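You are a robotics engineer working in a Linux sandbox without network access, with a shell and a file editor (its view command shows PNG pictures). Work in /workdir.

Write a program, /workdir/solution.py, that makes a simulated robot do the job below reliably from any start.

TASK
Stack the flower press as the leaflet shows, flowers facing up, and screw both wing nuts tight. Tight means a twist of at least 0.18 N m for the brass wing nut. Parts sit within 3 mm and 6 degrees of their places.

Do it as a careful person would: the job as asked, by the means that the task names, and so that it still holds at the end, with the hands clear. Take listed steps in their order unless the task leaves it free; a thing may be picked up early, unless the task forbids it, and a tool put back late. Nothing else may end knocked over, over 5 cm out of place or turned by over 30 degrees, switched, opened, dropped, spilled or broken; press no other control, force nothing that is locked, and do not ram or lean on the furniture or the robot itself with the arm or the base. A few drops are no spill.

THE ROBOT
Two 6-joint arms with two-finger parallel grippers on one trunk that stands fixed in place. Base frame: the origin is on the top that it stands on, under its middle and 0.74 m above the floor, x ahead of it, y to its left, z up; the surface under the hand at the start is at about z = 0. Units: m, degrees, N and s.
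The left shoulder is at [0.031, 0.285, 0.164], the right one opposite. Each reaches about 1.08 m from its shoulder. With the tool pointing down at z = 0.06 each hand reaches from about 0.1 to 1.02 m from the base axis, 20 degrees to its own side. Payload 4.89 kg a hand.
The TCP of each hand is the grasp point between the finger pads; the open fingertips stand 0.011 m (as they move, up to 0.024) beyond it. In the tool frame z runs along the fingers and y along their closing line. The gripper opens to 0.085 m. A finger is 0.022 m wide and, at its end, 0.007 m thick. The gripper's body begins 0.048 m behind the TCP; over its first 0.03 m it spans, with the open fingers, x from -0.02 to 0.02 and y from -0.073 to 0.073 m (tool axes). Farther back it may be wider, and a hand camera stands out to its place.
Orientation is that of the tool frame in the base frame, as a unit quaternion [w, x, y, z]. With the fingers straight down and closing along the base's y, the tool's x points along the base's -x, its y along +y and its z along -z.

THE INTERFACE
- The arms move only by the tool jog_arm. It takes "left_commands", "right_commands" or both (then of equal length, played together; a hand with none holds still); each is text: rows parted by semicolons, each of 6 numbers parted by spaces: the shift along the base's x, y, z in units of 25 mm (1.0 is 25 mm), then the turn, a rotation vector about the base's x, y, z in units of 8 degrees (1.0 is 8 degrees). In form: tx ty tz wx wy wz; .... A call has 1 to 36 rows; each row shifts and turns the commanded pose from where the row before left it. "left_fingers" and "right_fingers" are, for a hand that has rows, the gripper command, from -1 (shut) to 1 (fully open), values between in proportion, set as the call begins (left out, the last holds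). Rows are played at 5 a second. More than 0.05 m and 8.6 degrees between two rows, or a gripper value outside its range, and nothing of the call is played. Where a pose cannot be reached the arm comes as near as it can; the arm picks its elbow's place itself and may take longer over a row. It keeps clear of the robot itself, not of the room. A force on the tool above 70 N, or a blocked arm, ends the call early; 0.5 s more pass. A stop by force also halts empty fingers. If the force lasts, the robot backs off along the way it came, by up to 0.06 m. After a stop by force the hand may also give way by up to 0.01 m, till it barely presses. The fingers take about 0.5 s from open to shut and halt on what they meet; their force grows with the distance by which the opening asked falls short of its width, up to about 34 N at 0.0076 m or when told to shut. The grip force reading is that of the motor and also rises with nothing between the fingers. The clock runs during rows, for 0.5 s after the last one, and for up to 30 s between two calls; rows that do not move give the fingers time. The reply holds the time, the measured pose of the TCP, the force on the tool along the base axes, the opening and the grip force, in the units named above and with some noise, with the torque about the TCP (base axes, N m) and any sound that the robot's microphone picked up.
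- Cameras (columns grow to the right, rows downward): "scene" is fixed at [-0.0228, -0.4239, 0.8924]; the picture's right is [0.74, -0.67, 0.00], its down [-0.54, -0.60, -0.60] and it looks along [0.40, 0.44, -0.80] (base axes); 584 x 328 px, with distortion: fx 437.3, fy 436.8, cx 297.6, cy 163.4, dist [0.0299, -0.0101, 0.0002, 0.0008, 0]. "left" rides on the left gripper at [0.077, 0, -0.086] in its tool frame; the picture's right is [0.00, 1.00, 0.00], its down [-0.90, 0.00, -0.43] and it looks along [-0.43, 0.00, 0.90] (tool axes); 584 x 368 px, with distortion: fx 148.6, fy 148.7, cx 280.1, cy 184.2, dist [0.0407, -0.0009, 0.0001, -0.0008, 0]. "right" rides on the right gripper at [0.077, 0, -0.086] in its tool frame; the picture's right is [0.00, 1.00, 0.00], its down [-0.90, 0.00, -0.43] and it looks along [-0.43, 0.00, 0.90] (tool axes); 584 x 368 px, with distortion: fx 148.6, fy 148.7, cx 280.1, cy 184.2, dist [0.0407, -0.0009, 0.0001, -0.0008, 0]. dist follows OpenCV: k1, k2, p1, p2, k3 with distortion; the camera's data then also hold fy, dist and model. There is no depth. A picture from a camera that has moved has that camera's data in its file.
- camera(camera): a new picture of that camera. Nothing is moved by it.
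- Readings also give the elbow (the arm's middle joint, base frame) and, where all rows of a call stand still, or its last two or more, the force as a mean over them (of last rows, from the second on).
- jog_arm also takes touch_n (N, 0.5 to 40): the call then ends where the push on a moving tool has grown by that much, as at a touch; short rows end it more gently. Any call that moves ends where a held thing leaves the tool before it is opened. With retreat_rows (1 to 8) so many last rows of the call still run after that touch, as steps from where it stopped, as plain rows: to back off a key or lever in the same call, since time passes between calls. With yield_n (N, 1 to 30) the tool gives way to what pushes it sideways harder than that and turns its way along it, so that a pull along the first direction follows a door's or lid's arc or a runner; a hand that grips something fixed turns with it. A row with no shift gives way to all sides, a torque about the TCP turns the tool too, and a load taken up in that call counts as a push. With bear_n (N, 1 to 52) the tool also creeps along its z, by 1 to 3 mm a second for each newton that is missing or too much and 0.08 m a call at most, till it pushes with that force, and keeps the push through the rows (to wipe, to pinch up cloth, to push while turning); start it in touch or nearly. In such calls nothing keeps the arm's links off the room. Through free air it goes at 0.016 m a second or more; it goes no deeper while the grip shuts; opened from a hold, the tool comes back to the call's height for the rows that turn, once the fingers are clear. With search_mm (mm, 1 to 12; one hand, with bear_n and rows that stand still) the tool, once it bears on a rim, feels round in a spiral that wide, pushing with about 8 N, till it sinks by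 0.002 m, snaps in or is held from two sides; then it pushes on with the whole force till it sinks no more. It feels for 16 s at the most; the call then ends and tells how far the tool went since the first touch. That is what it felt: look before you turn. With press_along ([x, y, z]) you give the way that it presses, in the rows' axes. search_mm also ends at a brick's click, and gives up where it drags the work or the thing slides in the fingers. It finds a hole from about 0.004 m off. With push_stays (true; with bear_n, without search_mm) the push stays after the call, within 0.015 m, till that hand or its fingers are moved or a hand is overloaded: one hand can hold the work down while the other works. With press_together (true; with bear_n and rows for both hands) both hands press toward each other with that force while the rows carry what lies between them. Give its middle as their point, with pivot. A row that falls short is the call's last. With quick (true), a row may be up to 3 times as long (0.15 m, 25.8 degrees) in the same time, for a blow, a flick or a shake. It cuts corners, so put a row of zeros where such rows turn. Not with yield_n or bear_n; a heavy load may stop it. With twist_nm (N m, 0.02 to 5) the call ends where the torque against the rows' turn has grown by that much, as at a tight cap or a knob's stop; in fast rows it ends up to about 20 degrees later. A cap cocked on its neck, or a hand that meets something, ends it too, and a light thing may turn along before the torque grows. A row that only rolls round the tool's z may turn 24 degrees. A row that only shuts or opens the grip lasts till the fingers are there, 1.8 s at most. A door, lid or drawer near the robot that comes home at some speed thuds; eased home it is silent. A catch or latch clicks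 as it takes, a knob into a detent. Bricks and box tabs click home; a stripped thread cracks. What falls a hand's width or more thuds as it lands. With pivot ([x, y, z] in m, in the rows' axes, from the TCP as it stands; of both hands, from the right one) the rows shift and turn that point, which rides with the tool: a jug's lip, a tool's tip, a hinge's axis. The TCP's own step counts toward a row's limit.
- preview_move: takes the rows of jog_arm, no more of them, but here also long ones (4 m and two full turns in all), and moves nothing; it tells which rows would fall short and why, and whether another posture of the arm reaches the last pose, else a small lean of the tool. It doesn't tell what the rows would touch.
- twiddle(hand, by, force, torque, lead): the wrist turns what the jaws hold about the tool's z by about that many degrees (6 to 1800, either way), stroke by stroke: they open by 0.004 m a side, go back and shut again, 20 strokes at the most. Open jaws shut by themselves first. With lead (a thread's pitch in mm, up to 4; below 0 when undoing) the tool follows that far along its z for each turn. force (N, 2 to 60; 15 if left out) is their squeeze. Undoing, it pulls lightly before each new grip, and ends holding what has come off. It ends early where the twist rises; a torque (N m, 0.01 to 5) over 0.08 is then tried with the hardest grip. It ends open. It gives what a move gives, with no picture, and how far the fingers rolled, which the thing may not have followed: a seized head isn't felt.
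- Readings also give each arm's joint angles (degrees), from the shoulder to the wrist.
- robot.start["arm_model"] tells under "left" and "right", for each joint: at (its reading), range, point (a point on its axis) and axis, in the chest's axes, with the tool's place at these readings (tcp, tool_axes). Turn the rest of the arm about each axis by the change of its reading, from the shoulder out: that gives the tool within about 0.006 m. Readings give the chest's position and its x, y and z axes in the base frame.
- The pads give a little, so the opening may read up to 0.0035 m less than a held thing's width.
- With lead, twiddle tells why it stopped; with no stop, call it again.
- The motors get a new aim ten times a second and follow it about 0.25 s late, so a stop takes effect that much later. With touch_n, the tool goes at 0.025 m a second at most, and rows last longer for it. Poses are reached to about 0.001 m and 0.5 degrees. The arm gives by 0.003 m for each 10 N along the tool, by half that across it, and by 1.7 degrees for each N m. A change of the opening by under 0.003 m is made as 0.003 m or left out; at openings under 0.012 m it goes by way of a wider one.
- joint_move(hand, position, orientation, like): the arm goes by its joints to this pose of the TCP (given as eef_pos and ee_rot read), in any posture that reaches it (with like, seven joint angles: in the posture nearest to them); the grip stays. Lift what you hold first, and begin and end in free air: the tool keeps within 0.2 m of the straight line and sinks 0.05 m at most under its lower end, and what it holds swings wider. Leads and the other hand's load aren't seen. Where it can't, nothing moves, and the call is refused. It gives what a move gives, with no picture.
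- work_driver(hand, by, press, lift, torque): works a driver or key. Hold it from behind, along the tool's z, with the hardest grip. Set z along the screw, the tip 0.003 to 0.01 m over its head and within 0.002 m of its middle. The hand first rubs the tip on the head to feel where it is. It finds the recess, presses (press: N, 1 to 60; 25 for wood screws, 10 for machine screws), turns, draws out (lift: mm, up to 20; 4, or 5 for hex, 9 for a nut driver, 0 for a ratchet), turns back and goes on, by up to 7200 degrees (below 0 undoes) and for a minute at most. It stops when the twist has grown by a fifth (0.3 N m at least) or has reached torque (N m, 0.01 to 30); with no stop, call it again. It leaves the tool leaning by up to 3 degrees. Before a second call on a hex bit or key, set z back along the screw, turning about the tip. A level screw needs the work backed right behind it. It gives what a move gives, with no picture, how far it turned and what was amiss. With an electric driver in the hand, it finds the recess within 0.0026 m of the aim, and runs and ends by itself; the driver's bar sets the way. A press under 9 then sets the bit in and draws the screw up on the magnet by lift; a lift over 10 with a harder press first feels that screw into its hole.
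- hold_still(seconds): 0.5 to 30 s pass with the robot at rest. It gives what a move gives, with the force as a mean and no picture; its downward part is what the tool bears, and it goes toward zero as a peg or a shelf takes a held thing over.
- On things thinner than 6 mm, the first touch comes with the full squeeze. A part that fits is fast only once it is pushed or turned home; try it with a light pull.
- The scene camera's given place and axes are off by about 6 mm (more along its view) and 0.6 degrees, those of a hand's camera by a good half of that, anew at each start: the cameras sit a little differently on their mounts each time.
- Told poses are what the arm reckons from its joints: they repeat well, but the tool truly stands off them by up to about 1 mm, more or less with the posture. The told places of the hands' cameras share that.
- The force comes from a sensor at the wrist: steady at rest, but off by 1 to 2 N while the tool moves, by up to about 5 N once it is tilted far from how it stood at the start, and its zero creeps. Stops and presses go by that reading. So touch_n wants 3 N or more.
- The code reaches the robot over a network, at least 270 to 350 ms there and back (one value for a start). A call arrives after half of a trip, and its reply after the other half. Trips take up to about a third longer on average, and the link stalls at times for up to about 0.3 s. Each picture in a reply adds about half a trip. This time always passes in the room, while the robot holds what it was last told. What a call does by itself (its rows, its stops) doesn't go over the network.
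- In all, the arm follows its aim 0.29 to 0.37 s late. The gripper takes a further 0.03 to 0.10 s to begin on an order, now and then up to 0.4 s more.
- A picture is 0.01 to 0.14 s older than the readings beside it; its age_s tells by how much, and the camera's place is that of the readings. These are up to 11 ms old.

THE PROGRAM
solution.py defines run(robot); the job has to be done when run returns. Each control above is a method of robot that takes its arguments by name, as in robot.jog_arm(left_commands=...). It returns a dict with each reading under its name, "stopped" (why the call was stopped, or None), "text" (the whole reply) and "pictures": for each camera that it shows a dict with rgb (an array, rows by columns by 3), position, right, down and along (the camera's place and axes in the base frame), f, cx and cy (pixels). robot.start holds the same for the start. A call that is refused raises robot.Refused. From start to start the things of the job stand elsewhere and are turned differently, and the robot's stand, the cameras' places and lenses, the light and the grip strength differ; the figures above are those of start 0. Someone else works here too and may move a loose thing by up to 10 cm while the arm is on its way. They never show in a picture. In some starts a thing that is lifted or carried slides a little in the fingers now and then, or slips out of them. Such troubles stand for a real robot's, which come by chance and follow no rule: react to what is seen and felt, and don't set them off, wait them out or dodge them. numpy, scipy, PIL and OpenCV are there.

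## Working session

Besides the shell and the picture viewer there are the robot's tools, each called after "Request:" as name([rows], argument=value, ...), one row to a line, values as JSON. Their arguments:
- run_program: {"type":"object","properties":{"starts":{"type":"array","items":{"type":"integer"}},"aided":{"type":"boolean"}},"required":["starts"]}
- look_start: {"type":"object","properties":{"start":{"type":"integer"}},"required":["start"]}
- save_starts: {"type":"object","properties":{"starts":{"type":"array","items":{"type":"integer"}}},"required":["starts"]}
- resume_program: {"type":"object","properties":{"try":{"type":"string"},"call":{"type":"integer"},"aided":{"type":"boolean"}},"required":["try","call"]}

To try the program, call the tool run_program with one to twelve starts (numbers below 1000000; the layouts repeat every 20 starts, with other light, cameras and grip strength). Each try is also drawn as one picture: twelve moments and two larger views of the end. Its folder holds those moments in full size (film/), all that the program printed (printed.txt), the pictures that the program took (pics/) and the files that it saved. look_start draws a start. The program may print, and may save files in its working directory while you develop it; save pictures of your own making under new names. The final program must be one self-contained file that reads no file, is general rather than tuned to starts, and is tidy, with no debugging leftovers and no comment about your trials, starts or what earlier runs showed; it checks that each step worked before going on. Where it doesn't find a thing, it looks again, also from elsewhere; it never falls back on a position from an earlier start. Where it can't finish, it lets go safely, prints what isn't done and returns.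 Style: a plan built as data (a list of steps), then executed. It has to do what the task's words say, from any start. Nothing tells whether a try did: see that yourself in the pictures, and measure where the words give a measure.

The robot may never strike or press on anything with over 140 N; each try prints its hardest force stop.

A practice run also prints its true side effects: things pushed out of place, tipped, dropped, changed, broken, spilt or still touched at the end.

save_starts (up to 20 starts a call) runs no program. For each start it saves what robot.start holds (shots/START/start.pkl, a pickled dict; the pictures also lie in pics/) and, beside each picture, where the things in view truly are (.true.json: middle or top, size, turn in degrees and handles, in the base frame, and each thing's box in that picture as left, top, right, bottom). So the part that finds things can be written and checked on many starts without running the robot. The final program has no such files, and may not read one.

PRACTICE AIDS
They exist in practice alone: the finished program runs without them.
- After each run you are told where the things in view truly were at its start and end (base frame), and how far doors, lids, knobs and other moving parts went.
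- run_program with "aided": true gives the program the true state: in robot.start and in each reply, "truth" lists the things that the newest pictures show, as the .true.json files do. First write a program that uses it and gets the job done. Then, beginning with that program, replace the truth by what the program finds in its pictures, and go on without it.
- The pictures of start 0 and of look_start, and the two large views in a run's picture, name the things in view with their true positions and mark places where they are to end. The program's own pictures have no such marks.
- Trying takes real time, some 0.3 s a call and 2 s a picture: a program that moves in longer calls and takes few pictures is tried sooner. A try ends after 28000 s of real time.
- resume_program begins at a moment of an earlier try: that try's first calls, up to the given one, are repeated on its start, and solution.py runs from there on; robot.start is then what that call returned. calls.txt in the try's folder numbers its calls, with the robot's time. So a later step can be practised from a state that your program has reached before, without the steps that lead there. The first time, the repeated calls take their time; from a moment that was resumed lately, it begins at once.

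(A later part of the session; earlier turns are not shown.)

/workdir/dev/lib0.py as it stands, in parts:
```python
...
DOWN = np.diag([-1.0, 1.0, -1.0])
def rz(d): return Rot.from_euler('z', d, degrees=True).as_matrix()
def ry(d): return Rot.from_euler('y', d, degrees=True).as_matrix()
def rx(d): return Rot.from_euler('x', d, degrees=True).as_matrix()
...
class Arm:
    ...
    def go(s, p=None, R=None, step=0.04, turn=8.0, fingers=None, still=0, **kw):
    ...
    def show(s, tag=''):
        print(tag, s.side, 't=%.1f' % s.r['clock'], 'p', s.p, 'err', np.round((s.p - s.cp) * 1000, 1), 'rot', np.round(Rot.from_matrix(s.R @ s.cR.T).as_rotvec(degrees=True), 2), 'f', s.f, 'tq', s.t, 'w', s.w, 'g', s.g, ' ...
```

```bash
cd /workdir; ls runs runs/002_start0 runs/002_start0/pics; head -c 5000 runs/002_start0/printed.txt; cat runs/002_start0/calls.txt | cut -c1-200
```

```text
runs:
002_start0

runs/002_start0:
calls.txt
film
film.png
pics
printed.txt
solution.py

runs/002_start0/pics:
000_left.json
000_left.png
000_right.json
000_right.png
000_scene.json
000_scene.png
003_left.json
003_left.png
006_left.json
006_left.png
008_left.json
008_left.png
012_left.json
012_left.png
014_left.json
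014_left.png
017_left.json
017_left.png
019_left.json
019_left.png
022_left.json
022_left.png
025_left.json
025_left.png
{'stopped': <class 'NoneType'>, 'text': <class 'str'>, 'clock': <class 'float'>, 'left_eef_pos': <class 'list'>, 'left_ee_rot': <class 'list'>, 'left_force': <class 'list'>, 'left_torque': <class 'list'>, 'left_grip_width': <class 'float'>, 'left_grasp_force': <class 'float'>, 'left_joint angles': <class 'list'>, 'left_elbow': <class 'list'>, 'right_eef_pos': <class 'list'>, 'right_ee_rot': <class 'list'>, 'right_force': <class 'list'>, 'right_torque': <class 'list'>, 'right_grip_width': <class 'float'>, 'right_grasp_force': <class 'float'>, 'right_joint angles': <class 'list'>, 'right_elbow': <class 'list'>, 'chest position': <class 'list'>, 'chest axes': <class 'list'>, 'truth': <class 'list'>, 'pictures': <class 'dict'>, 'arm_model': <class 'dict'>}
 left t=1.5 p [0.4203 0.1804 0.3   ] err [0.3 0.4 0. ] rot [ 0.11 -0.11  0.  ] f [ 0.3  0.3 -0.2] tq [-0.04  0.07 -0.02] w 0.0851 g 0.1 q [15.6, -10.7, 0.0, 106.5, 95.9, 90.1, 15.6]
clock: 1.5
left_eef_pos: [0.4203, 0.1804, 0.3]
left_ee_rot: [0.001, 0.0, 1.0, 0.001]
left_force: [0.3, 0.3, -0.2]
left_torque: [-0.04, 0.07, -0.02]
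left_grip_width: 0.0851
left_grasp_force: 0.1
left_joint angles: [15.6, -10.7, 0.0, 106.5, 95.9, 90.1, 15.6]
left_elbow: [-0.0183, 0.4339, 0.5822]
right_eef_pos: [0.4733, -0.3016, 0.3577]
right_ee_rot: [-0.001, 0.0, 1.0, 0.0]
right_force: [-0.2, 0.0, 0.1]
right_torque: [0.01, -0.03, 0.0]
right_grip_width: 0.0851
right_grasp_force: 0.0
right_joint angles: [-2.2, -11.2, 0.0, 98.5, 87.2, 90.0, -2.2]
right_elbow: [-0.023, -0.4099, 0.581]
left joints allow a turn about the tool's z of: [190.0, -160.0]
chest position: [-0.0001, 0.0, 0.164]
chest axes: [[1.0, 0.0001, 0.0], [-0.0001, 1.0, 0.0], [0.0, 0.0, 1.0]]
dict_keys(['stopped', 'text', 'clock', 'left_eef_pos', 'left_ee_rot', 'left_force', 'left_torque', 'left_grip_width', 'left_grasp_force', 'left_joint angles', 'left_elbow', 'right_eef_pos', 'right_ee_rot', 'right_force', 'right_torque', 'right_grip_width', 'right_grasp_force', 'right_joint angles', 'right_elbow', "left joints allow a turn about the tool's z of", 'chest position', 'chest axes', 'truth', 'pictures']) dict_keys([]) 1.6917040348052979
 left t=4.0 p [0.4997 0.1301 0.1902] err [-0.3  0.1  0.2] rot [ 0.   -0.02  0.  ] f [1.  1.3 1.5] tq [-0.14  0.27 -0.08] w 0.0851 g 0.1 q [25.3, 1.7, 0.0, 128.7, 162.7, 104.2, 21.2]
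 left t=6.5 p [0.4995 0.03   0.1902] err [-0.5  0.   0.2] rot [ 0.   -0.02  0.  ] f [1.5 1.3 1.7] tq [-0.14  0.36 -0.1 ] w 0.0851 g 0.1 q [36.6, 10.7, 0.0, 117.5, 157.5, 110.1, 31.4]
 left t=9.0 p [ 0.4997 -0.0696  0.1903] err [-0.3  0.4  0.3] rot [ 0.11 -0.02  0.03] f [1.3 1.3 2. ] tq [-0.14  0.35 -0.09] w 0.0851 g 0.0 q [45.0, 19.9, 0.0, 104.2, 150.4, 114.0, 39.3]
taken
dict_keys(['stopped', 'text', 'taken', 'truth', 'pictures']) dict_keys(['left']) 12.996088027954102
 left t=11.6 p [0.4191 0.1    0.2499] err [-0.9  0.  -0.1] rot [-0.34 -0.34 -0.34] f [-0.1  0.3  0. ] tq [-0.03  0.01  0.  ] w 0.0851 g 0.0 q [25.5, -2.6, 0.0, 107.0, 104.7, 89.9, 25.2]
 left t=13.7 p [0.3601 0.0406 0.2497] err [ 0.1  0.6 -0.3] rot [-0.11 -0.11 -0.34] f [-0.2 -0.3  0.7] tq [0.03 0.   0.  ] w 0.0851 g 0.0 q [35.6, -2.1, 0.0, 106.4, 104.4, 90.0, 35.3]
 left t=16.4 p [0.3    0.0402 0.1198] err [ 0.   0.2 -0.2] rot [-0.11 -0.11 -0.34] f [0.1 0.2 0.4] tq [-0.03  0.01  0.02] w 0.0851 g 0.0 q [40.3, 1.2, 0.0, 124.2, 125.5, 90.0, 40.1]
 left t=18.8 p [0.3002 0.1051 0.0999] err [ 0.2  0.1 -0.1] rot [-0.11 -0.11 -0.34] f [ 0.1 -0.8 -0.1] tq [0.1  0.02 0.03] w 0.0851 g 0.1 q [32.9, -4.5, 0.0, 133.3, 129.0, 90.0, 32.6]
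 left t=21.8 p [0.2997 0.2699 0.0801] err [-0.3 -0.1  0.1] rot [-0.11  0.   -0.34] f [ 0.  -0.7  0.5] tq [ 0.09 -0.01  0.01] w 0.0851 g 0.1 q [3.6, -23.1, 0.0, 149.5, 126.5, 89.9, 3.4]
 left t=24.7 p [0.4499 0.2006 0.0598] err [-0.1  0.6 -0.2] rot [-0.11  0.   -0.34] f [ 0.  -0.6  0.1] tq [0.07 0.   0.01] w 0.0851 g 0.0 q [11.9, 7.6, 0.0, 128.8, 136.4, 89.9, 11.6]
 left t=27.2 p [0.4495 0.1197 0.0595] err [-0.5  0.7 -0.5] rot [-0.11 -0.11 -0.34] f [ 0.3 -0.2  0.1] tq [0.03 0.06 0.  ] w 0.0851 g 0.0 q [21.8, 13.0, 0.0, 121.9, 135.0, 90.0, 21.5]
 left t=30.0 p [0.4198 0.2002 0.2503] err [-0.2  0.2  0.3] rot [-0.23 -0.23 -0.34] f [-0.4 -0.5  0.4] tq [ 0.07 -0.07  0.01] w 0.0851 g 0.0 q [12.8, -11.3, 0.0, 114.4, 103.3, 89.9, 12.5]
39.34179997444153
1 1.5 s jog_arm
2 4.0 s jog_arm
3 4.3 s camera
4 6.5 s jog_arm
5 6.8 s camera
6 9.0 s jog_arm
7 9.4 s camera
8 11.6 s jog_arm
9 13.7 s jog_arm
10 14.0 s camera
11 16.4 s jog_arm
12 16.8 s camera
13 18.8 s jog_arm
14 19.1 s camera
15 21.8 s jog_arm
16 22.1 s camera
17 24.7 s jog_arm
18 25.0 s camera
19 27.2 s jog_arm
20 27.6 s camera
21 30.0 s jog_arm
```

```bash
cd /workdir; cat > dev/mont.py <<'EOF'
import sys, cv2, numpy as np
# usage: mont.py out cols scale [crop x0,y0,x1,y1 | -] [rot] files...
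out, cols, sc, crop, rot = sys.argv[1], int(sys.argv[2]), float(sys.argv[3]), sys.argv[4], int(sys.argv[5])
ims=[]
for f in sys.argv[6:]:
    im=cv2.imread(f)
    if crop!='-':
        x0,y0,x1,y1=map(int,crop.split(',')); im=im[y0:y1,x0:x1]
    if rot: im=im[::-1,::-1]
    im=cv2.resize(im,None,fx=sc,fy=sc,interpolation=cv2.INTER_CUBIC)
    cv2.putText(im,f.split('/')[-1][:-4],(3,14),0,0.5,(0,0,255),1)
    ims.append(im)
h=max(i.shape[0] for i in ims); w=max(i.shape[1] for i in ims)
ims=[cv2.copyMakeBorder(i,0,h-i.shape[0],0,w-i.shape[1],0) for i in ims]
while len(ims)%cols: ims.append(np.zeros_like(ims[0]))
cv2.imwrite(out,np.vstack([np.hstack(ims[i:i+cols]) for i in range(0,len(ims),cols)]))
EOF
P=runs/002_start0/pics
python3 dev/mont.py v/a.png 1 2.5 0,0,584,300 1 $P/003_left.png $P/008_left.png
python3 dev/mont.py v/b.png 2 2.5 130,20,430,260 0 $P/014_left.png $P/017_left.png $P/022_left.png $P/025_left.png
```

```text
(no output)
```

View /workdir/v/a.png

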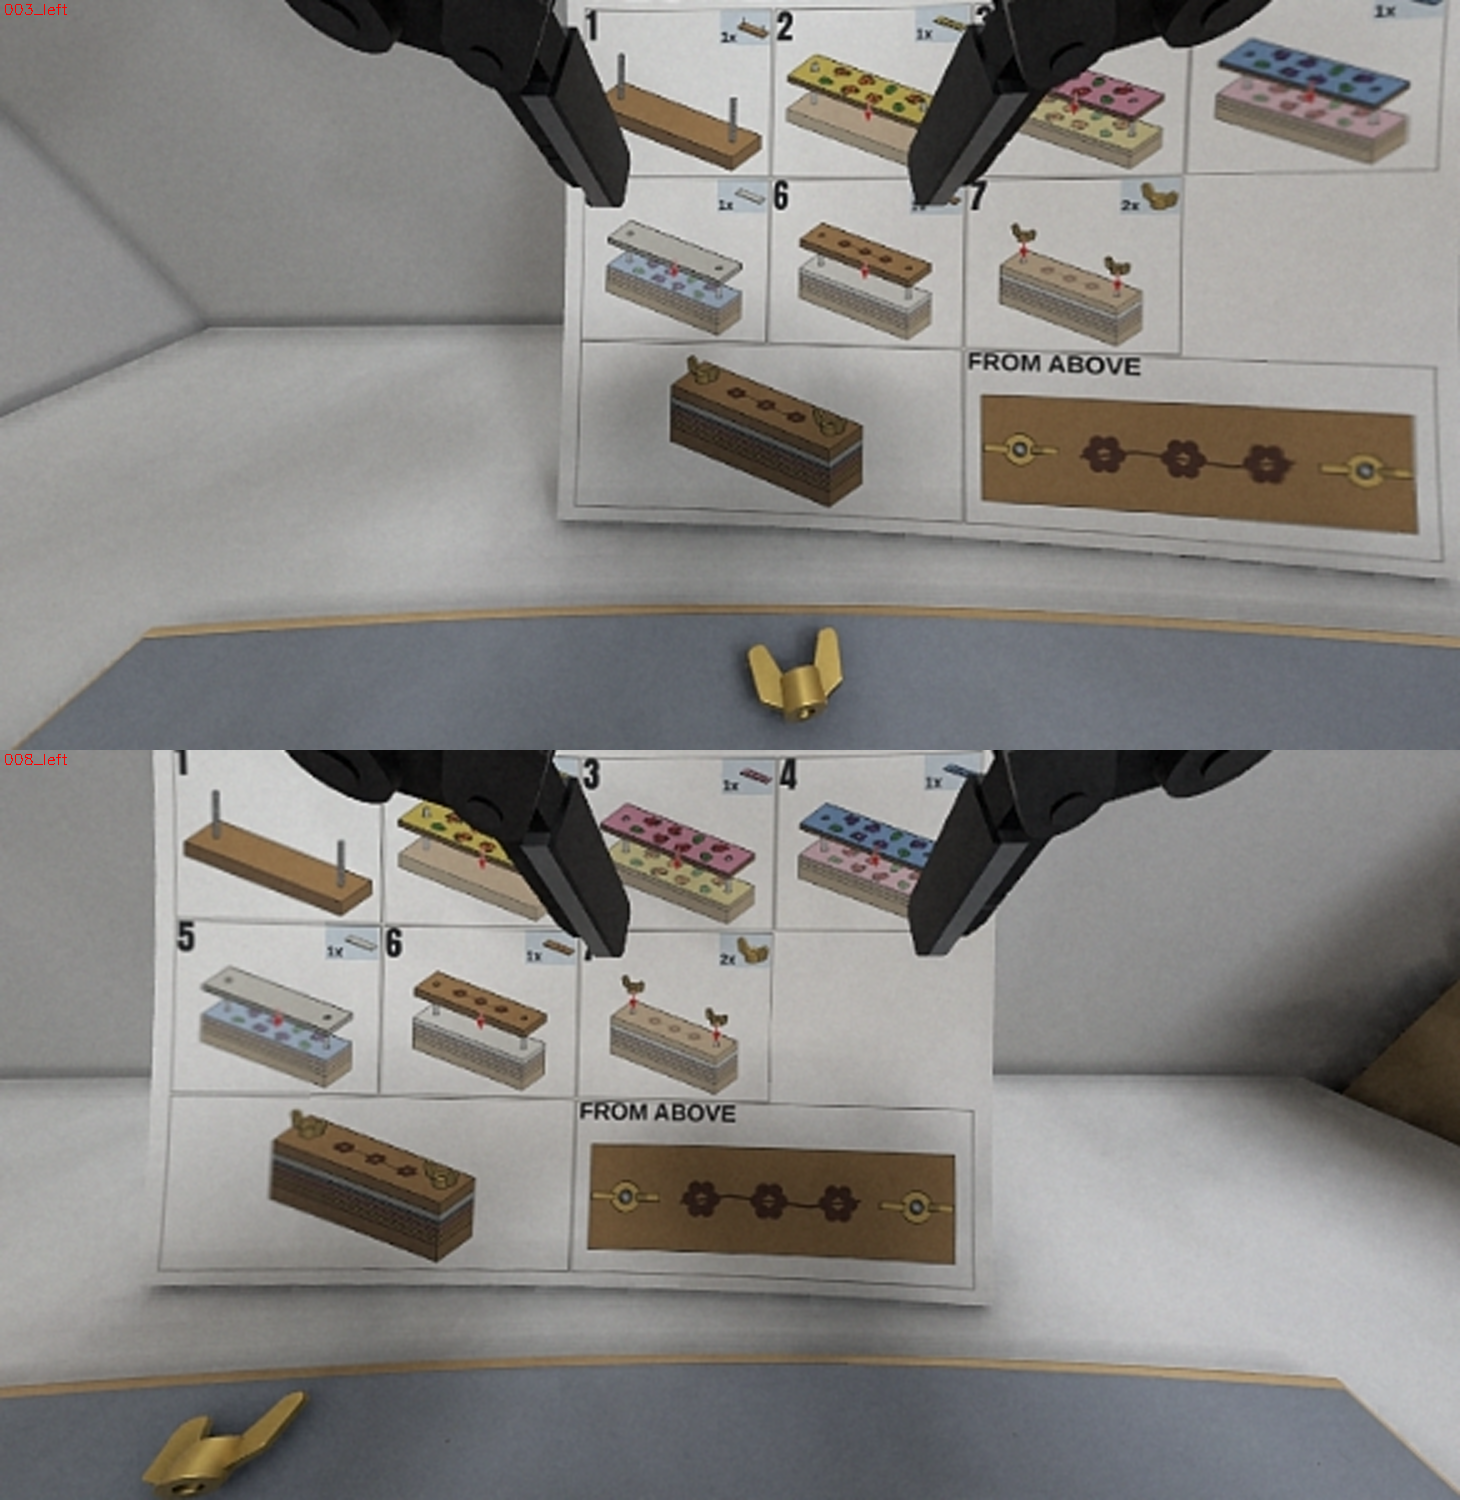

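View /workdir/v/b.png

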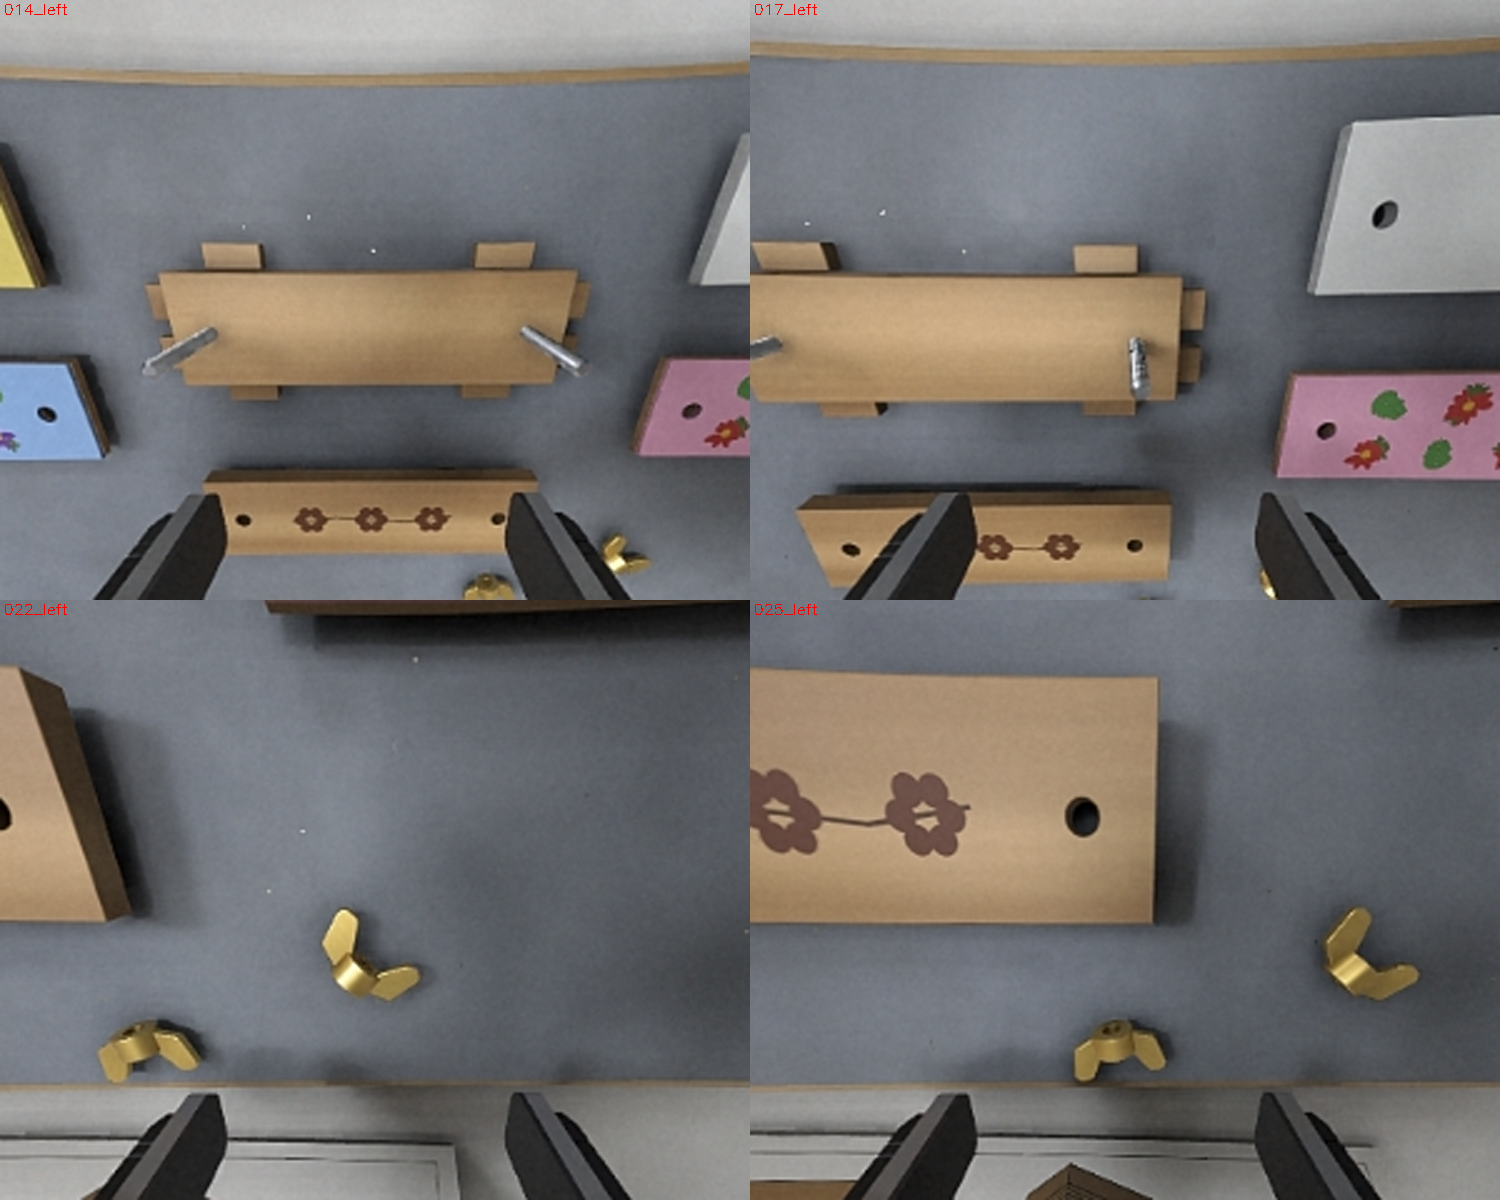

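```bash
cd /workdir
cat > dev/e2.py <<'EOF'
def prev(robot, A, pts):
    rows = []; p, R = A.cp, A.cR
    for P, Q in pts:
        rows.append(' '.join('%.4f' % v for v in np.r_[(np.array(P) - p) / 0.025, Rot.from_matrix(Q @ R.T).as_rotvec(degrees=True) / 8])); p, R = np.array(P), Q
    r = robot.preview_move(**{A.side + '_commands': ';'.join(rows)})
    print('PREV', A.side, pts[-1][0], {k: v for k, v in r.items() if k not in ('truth', 'pictures')})
def run(robot):
    L = Arm(robot, 'left'); Rr = Arm(robot, 'right')
    L.go([0.40, 0.25, 0.30], DOWN); Rr.go([0.40, -0.25, 0.30], DOWN)
    for yaw in (90, -90):
        prev(robot, L, [([0.3, 0.3, 0.2], rz(yaw) @ DOWN), ([0.22, 0.32, 0.15], rz(yaw) @ DOWN), ([0.22, 0.32, 0.042], rz(yaw) @ DOWN)])
        prev(robot, Rr, [([0.3, -0.2, 0.2], rz(yaw) @ DOWN), ([0.22, -0.19, 0.15], rz(yaw) @ DOWN), ([0.22, -0.19, 0.042], rz(yaw) @ DOWN)])
    # the left hand seen by the right camera
    L.go([0.35, 0.12, 0.20], DOWN, fingers=0.0)
    Rr.go([0.35, -0.08, 0.22], rx(70) @ rz(-90) @ DOWN, still=2); Rr.show()
    robot.camera(camera='right'); robot.camera(camera='scene')
    L.go([0.35, 0.12, 0.20], rz(-90) @ DOWN, still=2); L.show()
    robot.camera(camera='right')
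    L.go([0.35, 0.12, 0.20], DOWN, fingers=1.0)
    Rr.go([0.40, -0.25, 0.30], DOWN)
    # close views of the nut at (0.415, 0.213)
    n = np.array([0.415, 0.213, 0.0185])
    cam = np.array([0.077, 0, -0.086])
    def view(target, R, off):
        L.go(np.r_[L.cp[:2], 0.16]); p = target + off - R @ cam
        L.go(np.r_[p[:2], 0.16], R); L.go(p, R, still=3, touch_n=6); L.show(); robot.camera(camera='left')
    for yaw, tilt, h, back in ((0, 20, 0.085, 0.0), (-90, 30, 0.065, 0.01), (-90, 35, 0.055, 0.05), (90, 30, 0.065, 0.03), (130, 30, 0.07, 0.04), (40, 15, 0.09, 0.05)):
        R = rz(yaw) @ ry(-tilt) @ DOWN
        view(n, R, rz(yaw) @ np.array([-back, 0, h]))
    b = np.array([0.265, 0.162, 0.079])
    for yaw, tilt, h, back in ((0, 40, 0.02, 0.05), (90, 40, 0.03, 0.04), (90, 30, 0.05, 0.0)):
        R = rz(yaw) @ ry(-tilt) @ DOWN
        view(b, R, rz(yaw) @ np.array([-back, 0, h]))
    L.go(np.r_[L.cp[:2], 0.2]); L.go([0.40, 0.25, 0.30], DOWN)
EOF
cat dev/lib0.py dev/e2.py > solution.py
```

```text
(no output)
```

Request:
run_program(starts=[3], aided=true)

```text
start 3: the program ran to its end; ended at 119 s after 52 calls; force stops 0; side effects: none; picture: runs/003_start3/film.png
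truly, at the start (base frame, m): yellow blotter pad middle [0.22, -0.14, 0.025], turned -90.0 degrees; pink blotter pad middle [0.305, 0.32, 0.025], turned -90.0 degrees; blue blotter pad middle [0.305, -0.14, 0.025], turned -90.0 degrees; white cover pad middle [0.22, 0.32, 0.025], turned -90.0 degrees; flower press top middle [0.37, 0.09, 0.027], turned -90.0 degrees; brass wing nut middle [0.415, 0.213, 0.019], turned 130.0 degrees; brass wing nut middle [0.436, -0.039, 0.019], turned 1.0 degrees; flower press leaflet middle [0.582, 0.041, 0.133], turned -90.0 degrees; grey project board middle [0.32, 0.09, 0.011], turned -90.0 degrees; flower press base middle [0.265, 0.09, 0.045], turned -90.0 degrees
truly, at the end (base frame, m): yellow blotter pad middle [0.22, -0.14, 0.025], turned -90.0 degrees; pink blotter pad middle [0.305, 0.32, 0.025], turned -90.0 degrees; blue blotter pad middle [0.305, -0.14, 0.025], turned -90.0 degrees; white cover pad middle [0.22, 0.32, 0.025], turned -90.0 degrees; flower press top middle [0.37, 0.09, 0.027], turned -90.0 degrees; brass wing nut middle [0.413, 0.215, 0.018], turned 130.0 degrees; brass wing nut middle [0.433, -0.039, 0.018], turned 1.0 degrees; grey project board middle [0.32, 0.09, 0.011], turned -90.0 degrees; flower press base middle [0.265, 0.09, 0.045], turned -90.0 degrees; flower press leaflet middle [0.588, 0.04, 0.133], turned -91.0 degrees
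row 2: the arm would meet the robot's body; short by 0.021 m and 0.0 degrees; no clear posture reaches the last pose from here; it does with the tool turned by [0.0, 15.0, 0.0] degrees about the base axes)"}
PREV right [0.22, -0.19, 0.042] {'stopped': None, 'text': 'every row is in reach', 'every row is in reach': ''}
 right t=11.5 p [ 0.3497 -0.0815  0.2202] err [-0.3 -1.5  0.2] rot [-0.1  -0.05  0.07] f [ 1.6 -2.1 -1.7] tq [0.29 0.06 0.27] w 0.0851 g 0.1 q [-4.6, -16.8, 0.0, 145.6, 116.3, 20.6, 76.6]
 left t=16.3 p [0.3502 0.1198 0.1993] err [ 0.2 -0.2 -0.7] rot [-0.08  0.08 -0.  ] f [0.4 0.1 0. ] tq [-0.02  0.06  0.  ] w 0.0431 g 0.0 q [27.2, -9.5, 0.0, 120.7, 111.2, 89.9, -62.9]
stopped stopped in row 3 (left hand): the force on the tool changed by as much as was asked; the commanded pose now lies on the row's line, as far along as the tool got
 left t=31.7 p [0.5168 0.2125 0.0806] err [0. 0. 0.] rot [0. 0. 0.] f [0.  0.1 0.7] tq [ 0.01  0.06 -0.01] w 0.0851 g 0.1 q [10.6, 9.5, 0.0, 132.4, 161.3, 93.3, 9.8]
 left t=43.0 p [0.4151 0.1131 0.0478] err [ 0.1 -0.2  0.3] rot [-0.25 -0.02  0.26] f [0.8 0.3 0.7] tq [-0.11  0.04 -0.02] w 0.0851 g 0.2 q [7.9, 9.8, 0.0, 138.7, 153.2, 60.0, -80.6]
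 left t=52.4 p [0.4154 0.1505 0.0479] err [ 0.4 -0.1  0.7] rot [-0.15 -0.03  0.18] f [0.2 0.3 3.2] tq [-0.06  0.15 -0.01] w 0.0851 g 0.6 q [-0.7, 7.7, 0.0, 142.2, 149.6, 54.8, -90.5]
 left t=66.2 p [0.4147 0.2935 0.0476] err [-0.3  0.8  0.1] rot [0.08 0.04 0.18] f [ 0.2 -0.6  1.1] tq [ 0.03  0.06 -0.01] w 0.0851 g 0.1 q [16.9, 9.8, 0.0, 132.2, 132.3, 118.6, 109.6]
 left t=76.3 p [0.3704 0.2667 0.053 ] err [0.2 0.3 0.5] rot [0.31 0.41 0.14] f [ 0.3 -0.3  0. ] tq [ 0.04  0.02 -0.06] w 0.0851 g 0.1 q [15.4, 10.1, 0.0, 124.8, 108.9, 106.5, 149.4]
 left t=87.8 p [0.4506 0.2429 0.0454] err [-0.1 -0.1  0. ] rot [ 0.17 -0.11  0.24] f [0.  0.1 1.3] tq [-0.03  0.07  0.01] w 0.0851 g 0.1 q [13.3, 8.2, 0.0, 136.9, 154.2, 102.2, 52.5]
 left t=96.7 p [0.3289 0.1619 0.0826] err [-0.4 -0.1 -0. ] rot [-0.05 -0.24  0.47] f [0.1 0.4 1.8] tq [-0.02  0.24  0.  ] w 0.0851 g 0.1 q [38.3, 6.6, 0.0, 156.1, 196.1, 113.9, 31.5]
 left t=106.1 p [0.2647 0.2362 0.093 ] err [-0.3 -0.1  0.4] rot [0.02 0.07 0.28] f [ 0.  -0.9  1.3] tq [ 0.    0.05 -0.03] w 0.0851 g 0.1 q [39.1, -0.6, 0.0, 132.9, 104.2, 119.9, 137.0]
 left t=113.7 p [0.2646 0.2717 0.0937] err [-0.4  0.   0.7] rot [ 0.23 -0.16  0.29] f [ 0.  -0.3  1. ] tq [-0.01  0.04 -0.03] w 0.0851 g 0.0 q [29.6, -11.8, 0.0, 141.4, 113.5, 116.0, 123.7]
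```

```bash
cd /workdir; head -4 runs/003_start3/printed.txt | cut -c1-420; P=runs/003_start3/pics; ls $P/*.png | tr '\n' ' '; python3 dev/mont.py v/a.png 2 1.3 - 1 $(ls $P/*_right.png | tail -2); python3 dev/mont.py v/b.png 3 1.0 - 0 $(ls $P/*_left.png | tail -9)
```

```text
PREV left [0.22, 0.32, 0.042] {'stopped': None, 'text': "left hand would fall short: row 2, 3 (row 2: the arm would meet the robot's body; short by 0.021 m and 0.0 degrees; no clear posture reaches the last pose from here; it does with the tool turned by [0.0, 15.0, 0.0] degrees about the base axes)", 'left hand would fall short': "row 2, 3 (row 2: the arm would meet the robot's body; short by 0.021 m and 0.0 degrees
PREV right [0.22, -0.19, 0.042] {'stopped': None, 'text': 'every row is in reach', 'every row is in reach': ''}
PREV left [0.22, 0.32, 0.042] {'stopped': None, 'text': "left hand would fall short: row 2, 3 (row 2: the arm would meet the robot's body; short by 0.021 m and 0.0 degrees; no clear posture reaches the last pose from here; it does with the tool turned by [0.0, 15.0, 0.0] degrees about the base axes)", 'left hand would fall short': "row 2, 3 (row 2: the arm would meet the robot's body; short by 0.021 m and 0.0 degrees
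PREV right [0.22, -0.19, 0.042] {'stopped': None, 'text': 'every row is in reach', 'every row is in reach': ''}
runs/003_start3/pics/000_left.png runs/003_start3/pics/000_right.png runs/003_start3/pics/000_scene.png runs/003_start3/pics/011_right.png runs/003_start3/pics/012_scene.png runs/003_start3/pics/014_right.png runs/003_start3/pics/023_left.png runs/003_start3/pics/029_left.png runs/003_start3/pics/034_left.png runs/003_start3/pics/040_left.png runs/003_start3/pics/045_left.png runs/003_start3/pics/051_left.png runs/003_start3/pics/056_left.png runs/003_start3/pics/061_left.png runs/003_start3/pics/066_left.png 
```

View /workdir/v/a.png

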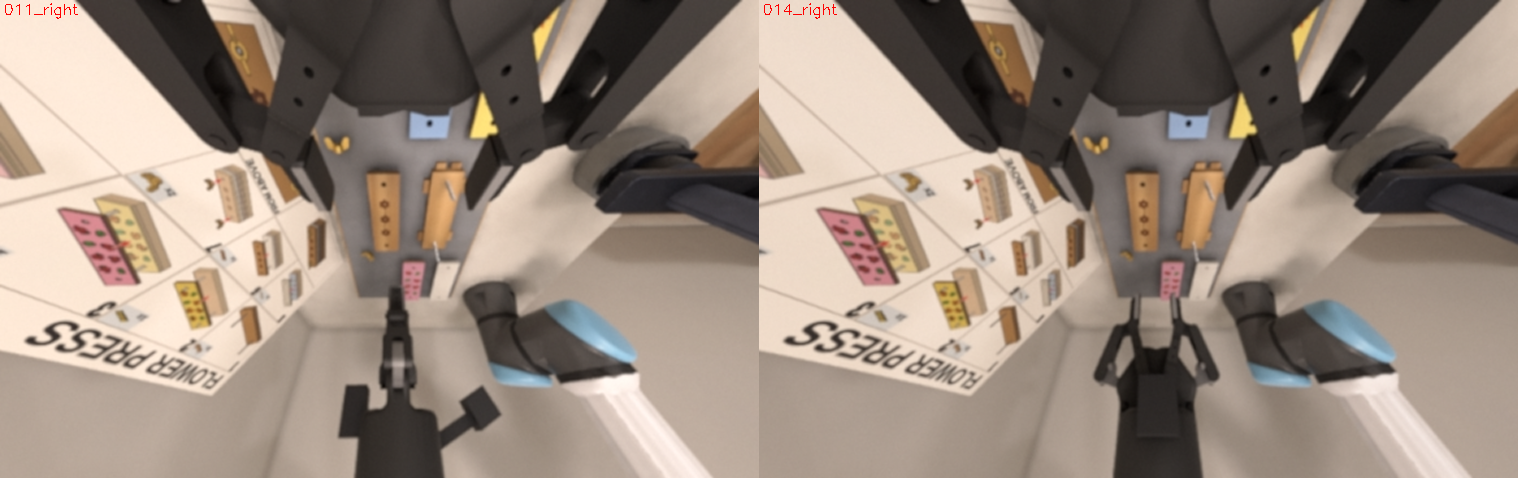

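View /workdir/v/b.png

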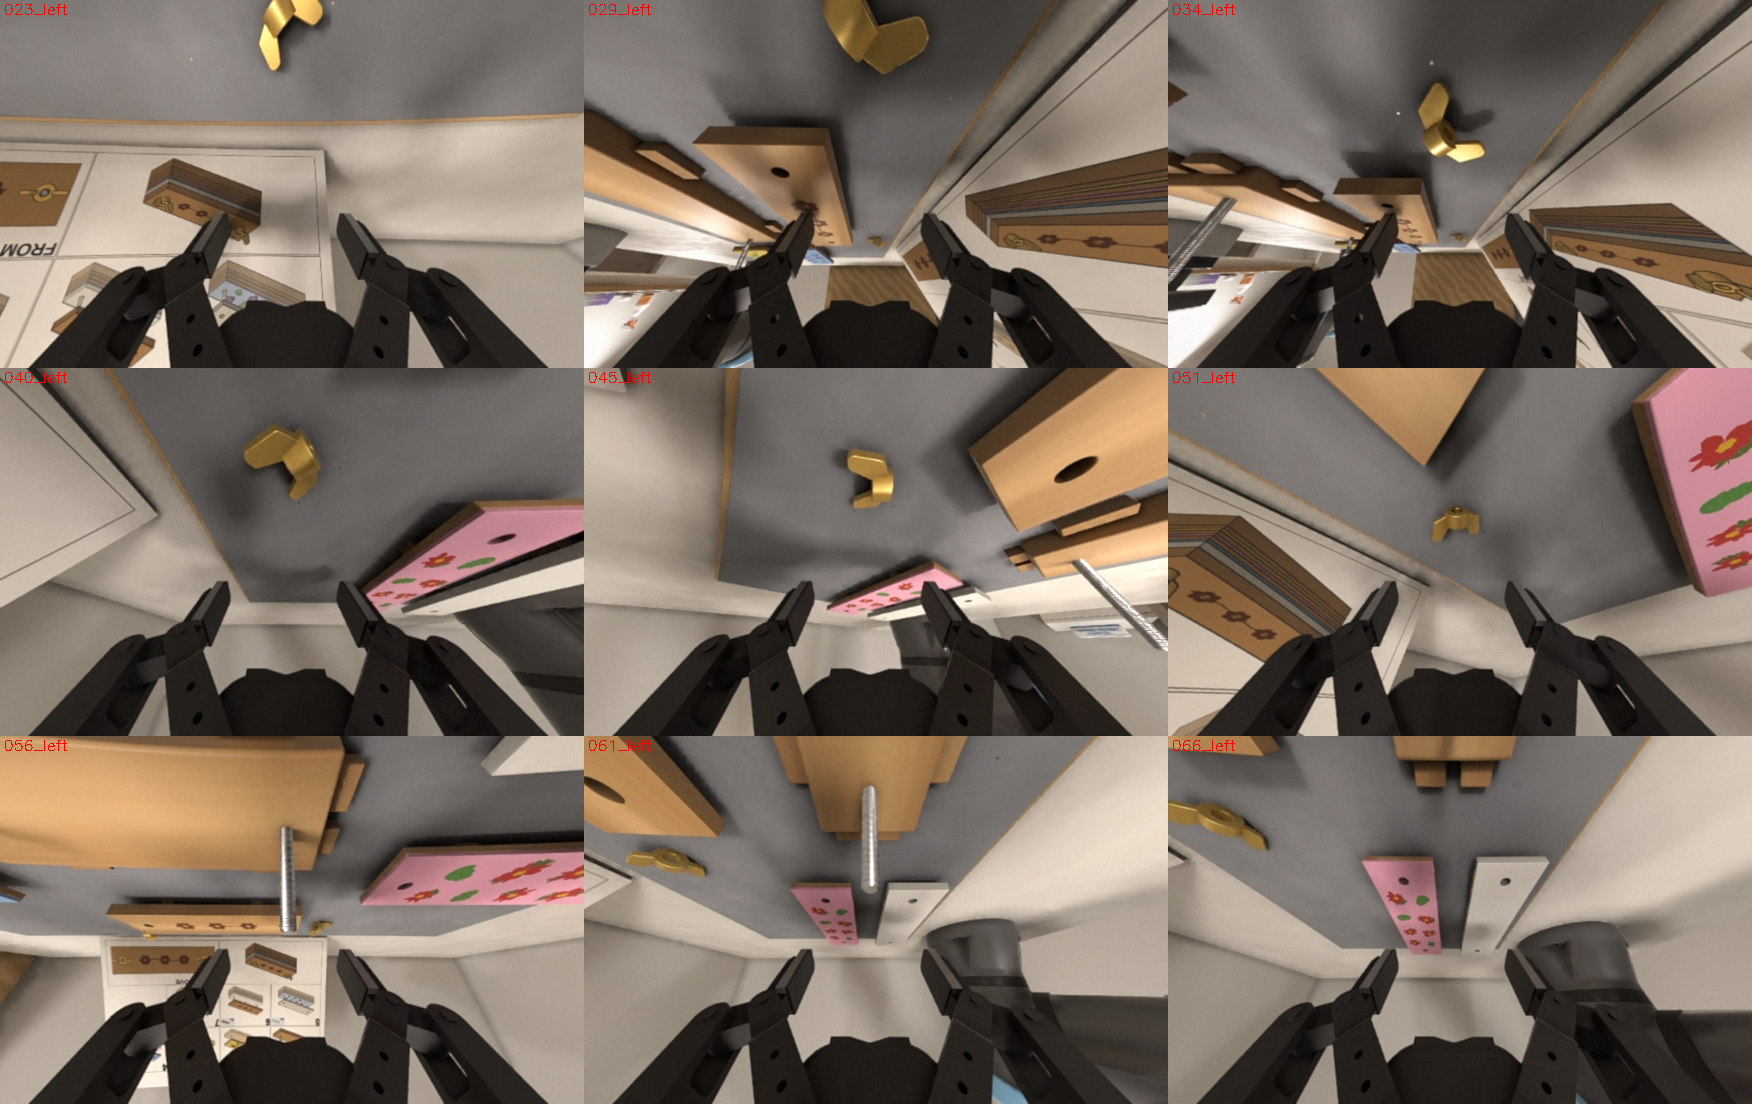

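```bash
cd /workdir; python3 - <<'EOF'
import cv2, numpy as np
P='runs/003_start3/pics/'
cs=[('029',292,50),('034',285,120),('040',283,92),('045',287,110),('051',288,155),('066',55,88),('056',287,170),('061',285,125)]
ims=[]
for n,x,y in cs:
    im=cv2.imread(P+n+'_left.png'); h=55
    im=cv2.copyMakeBorder(im,h,h,h,h,0)[y:y+2*h,x:x+2*h]
    ims.append(cv2.resize(im,None,fx=4,fy=4,interpolation=cv2.INTER_CUBIC))
cv2.imwrite('v/a.png',np.vstack([np.hstack(ims[:4]),np.hstack(ims[4:])]))
EOF
```

```text
(no output)
```

View /workdir/v/a.png

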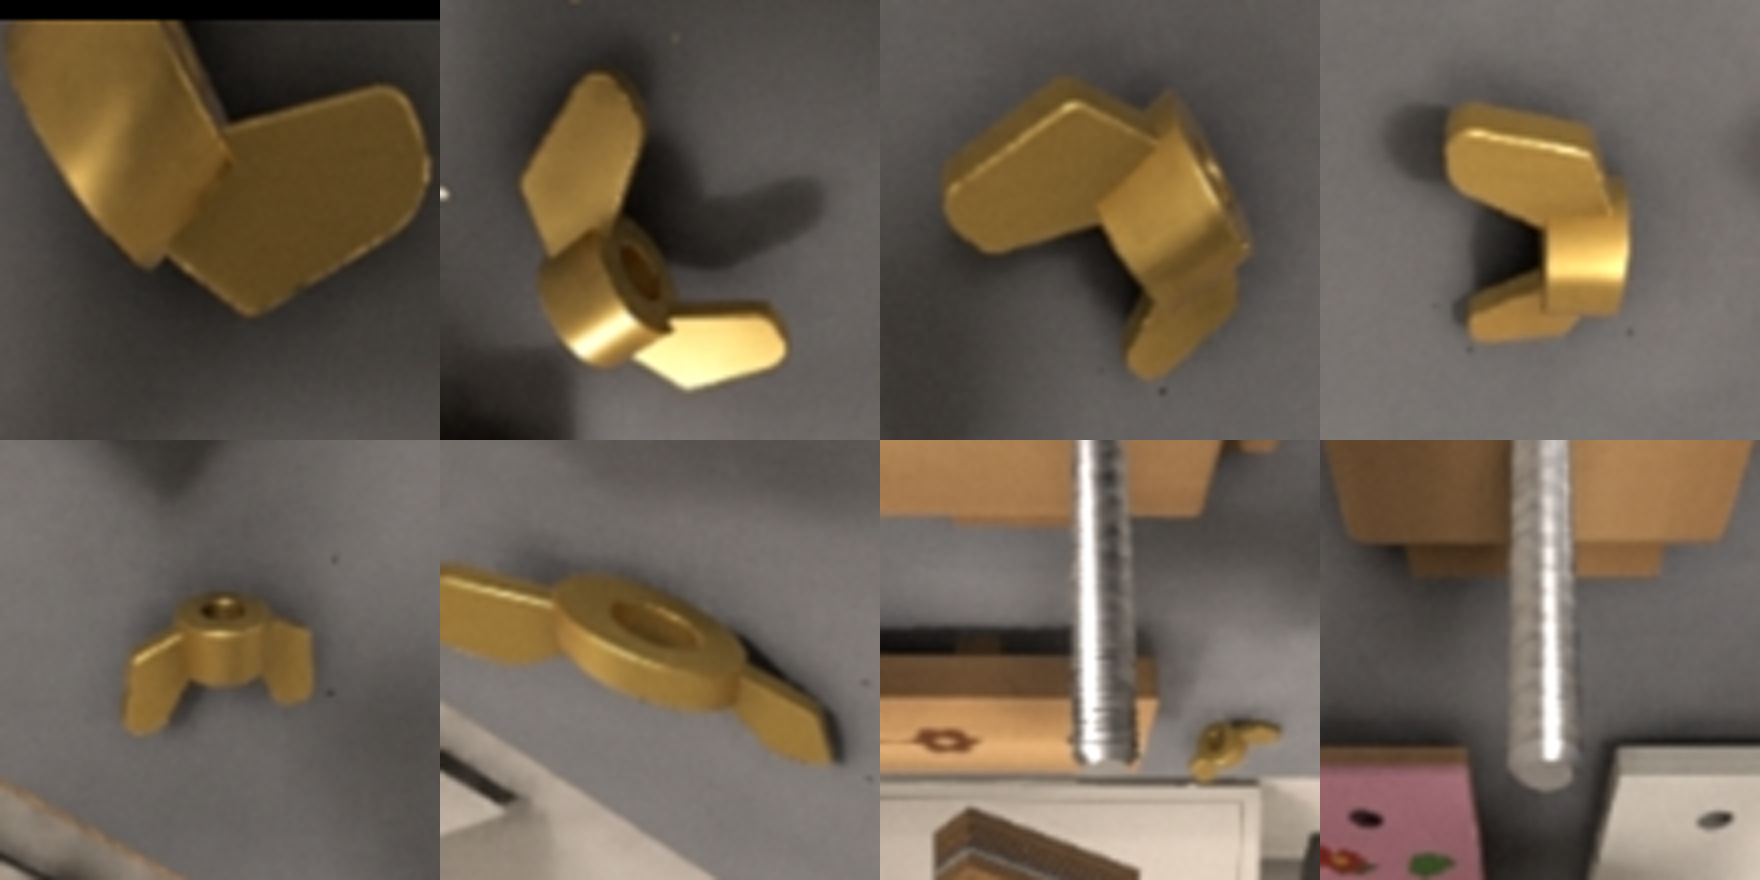

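```bash
cd /workdir
python3 - <<'EOF'
import pickle, numpy as np, cv2
np.set_printoptions(precision=4, suppress=True, linewidth=200)
ims=[]
for s in range(20):
    d=pickle.load(open(f'shots/{s}/start.pkl','rb'))
    for side in ('left','right'):
        m=d['arm_model'][side]; Rt=np.array(m['tool_axes']).T; p=np.array(m['tcp'])+np.array(d['chest position'])
        c=d['pictures'][side]
        if s<8: print(s,side,Rt.T@(c['position']-p),Rt.T@c['right'],Rt.T@c['along'],c['f'],c['fy'],c['cx'],c['cy'],c['dist'],c['rgb'].shape,d['chest position'],m['point'][0])
    ims.append(d['pictures']['left' if s%2 else 'right']['rgb'][:,:,::-1])
print([ (round(pickle.load(open(f'shots/{s}/start.pkl','rb'))['pictures']['left']['f']), pickle.load(open(f'shots/{s}/start.pkl','rb'))['pictures']['left']['rgb'].shape[:2]) for s in range(20)])
ims=[cv2.resize(i,None,fx=0.6,fy=0.6,interpolation=cv2.INTER_AREA) for i in ims]
cv2.imwrite('v/a.png',np.vstack([np.hstack(ims[i*5:i*5+5]) for i in range(4)]))
EOF
```

```text
0 left [ 0.0766 -0.0008 -0.0861] [-0.      1.      0.0019] [-0.4306 -0.0016  0.9026] 148.6 148.7 280.1 184.2 [ 0.0407 -0.0009  0.0001 -0.0008  0.    ] (368, 584, 3) [-0.0001, 0.0, 0.164] [0.06, 0.42, 0.0]
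0 right [ 0.0775  0.0014 -0.0862] [0.0003 1.     0.0017] [-0.4303 -0.0014  0.9026] 148.6 148.7 280.1 184.2 [ 0.0407 -0.0009  0.0001 -0.0008  0.    ] (368, 584, 3) [-0.0001, 0.0, 0.164] [0.06, -0.42, 0.0]
1 left [ 0.0773  0.     -0.0861] [0.0003 1.     0.0002] [-0.4323 -0.      0.9018] 148.6 148.7 280.1 184.2 [ 0.0407 -0.0009  0.0001 -0.0008  0.    ] (368, 584, 3) [0.0001, -0.0001, 0.1639] [0.06, 0.42, 0.0]
1 right [ 0.0768  0.0013 -0.086 ] [0.0003 1.     0.001 ] [-0.432  -0.0008  0.9019] 148.6 148.7 280.1 184.2 [ 0.0407 -0.0009  0.0001 -0.0008  0.    ] (368, 584, 3) [0.0001, -0.0001, 0.1639] [0.06, -0.42, 0.0]
2 left [ 0.0764  0.0001 -0.0861] [ 0.0002  1.     -0.    ] [-0.4306  0.0001  0.9025] 148.6 148.7 280.1 184.2 [ 0.0407 -0.0009  0.0001 -0.0008  0.    ] (368, 584, 3) [0.0, 0.0001, 0.164] [0.06, 0.42, 0.0]
2 right [ 0.0782 -0.0004 -0.0861] [ 0.0003  1.     -0.0001] [-0.4305  0.0001  0.9025] 148.6 148.7 280.1 184.2 [ 0.0407 -0.0009  0.0001 -0.0008  0.    ] (368, 584, 3) [0.0, 0.0001, 0.164] [0.06, -0.42, 0.0]
3 left [ 0.0765 -0.0005 -0.086 ] [ 0.0013  1.     -0.001 ] [-0.4305  0.0015  0.9026] 148.6 148.7 280.1 184.2 [ 0.0407 -0.0009  0.0001 -0.0008  0.    ] (368, 584, 3) [-0.0001, 0.0001, 0.1641] [0.06, 0.42, 0.0]
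3 right [ 0.0773  0.0015 -0.0858] [ 0.0012  1.     -0.0009] [-0.4304  0.0014  0.9026] 148.6 148.7 280.1 184.2 [ 0.0407 -0.0009  0.0001 -0.0008  0.    ] (368, 584, 3) [-0.0001, 0.0001, 0.1641] [0.06, -0.42, 0.0]
4 left [ 0.0773  0.0003 -0.086 ] [-0.0006  1.      0.0012] [-0.4291 -0.0014  0.9033] 148.6 148.7 280.1 184.2 [ 0.0407 -0.0009  0.0001 -0.0008  0.    ] (368, 584, 3) [-0.0, 0.0002, 0.164] [0.06, 0.42, 0.0]
4 right [ 0.0752 -0.0008 -0.0858] [-0.0004  1.      0.0012] [-0.4293 -0.0012  0.9032] 148.6 148.7 280.1 184.2 [ 0.0407 -0.0009  0.0001 -0.0008  0.    ] (368, 584, 3) [-0.0, 0.0002, 0.164] [0.06, -0.42, 0.0]
5 left [ 0.0766 -0.0004 -0.086 ] [-0.0008  1.     -0.0013] [-0.4296  0.0009  0.903 ] 148.6 148.7 280.1 184.2 [ 0.0407 -0.0009  0.0001 -0.0008  0.    ] (368, 584, 3) [0.0002, 0.0001, 0.1643] [0.06, 0.42, 0.0]
5 right [ 0.0781  0.0001 -0.0857] [-0.001   1.     -0.0016] [-0.4297  0.001   0.903 ] 148.6 148.7 280.1 184.2 [ 0.0407 -0.0009  0.0001 -0.0008  0.    ] (368, 584, 3) [0.0002, 0.0001, 0.1643] [0.06, -0.42, 0.0]
6 left [ 0.0771 -0.0003 -0.0864] [ 0.0002  1.     -0.0006] [-0.4299  0.0006  0.903 ] 148.6 148.7 280.1 184.2 [ 0.0407 -0.0009  0.0001 -0.0008  0.    ] (368, 584, 3) [0.0, 0.0, 0.1639] [0.06, 0.42, 0.0]
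6 right [ 0.0763  0.0015 -0.086 ] [-0.0001  1.     -0.0004] [-0.4297  0.0003  0.903 ] 148.6 148.7 280.1 184.2 [ 0.0407 -0.0009  0.0001 -0.0008  0.    ] (368, 584, 3) [0.0, 0.0, 0.1639] [0.06, -0.42, 0.0]
7 left [ 0.0773  0.0003 -0.0863] [-0.0002  1.      0.0003] [-0.4303 -0.0004  0.9027] 148.6 148.7 280.1 184.2 [ 0.0407 -0.0009  0.0001 -0.0008  0.    ] (368, 584, 3) [-0.0, 0.0, 0.1639] [0.06, 0.42, 0.0]
7 right [ 0.0753 -0.0001 -0.0857] [-0.0006  1.      0.0004] [-0.4302 -0.0006  0.9027] 148.6 148.7 280.1 184.2 [ 0.0407 -0.0009  0.0001 -0.0008  0.    ] (368, 584, 3) [-0.0, 0.0, 0.1639] [0.06, -0.42, 0.0]
[(149, (368, 584)), (149, (368, 584)), (149, (368, 584)), (149, (368, 584)), (149, (368, 584)), (149, (368, 584)), (149, (368, 584)), (149, (368, 584)), (149, (368, 584)), (149, (368, 584)), (149, (368, 584)), (149, (368, 584)), (149, (368, 584)), (149, (368, 584)), (149, (368, 584)), (149, (368, 584)), (149, (368, 584)), (149, (368, 584)), (149, (368, 584)), (149, (368, 584))]
```

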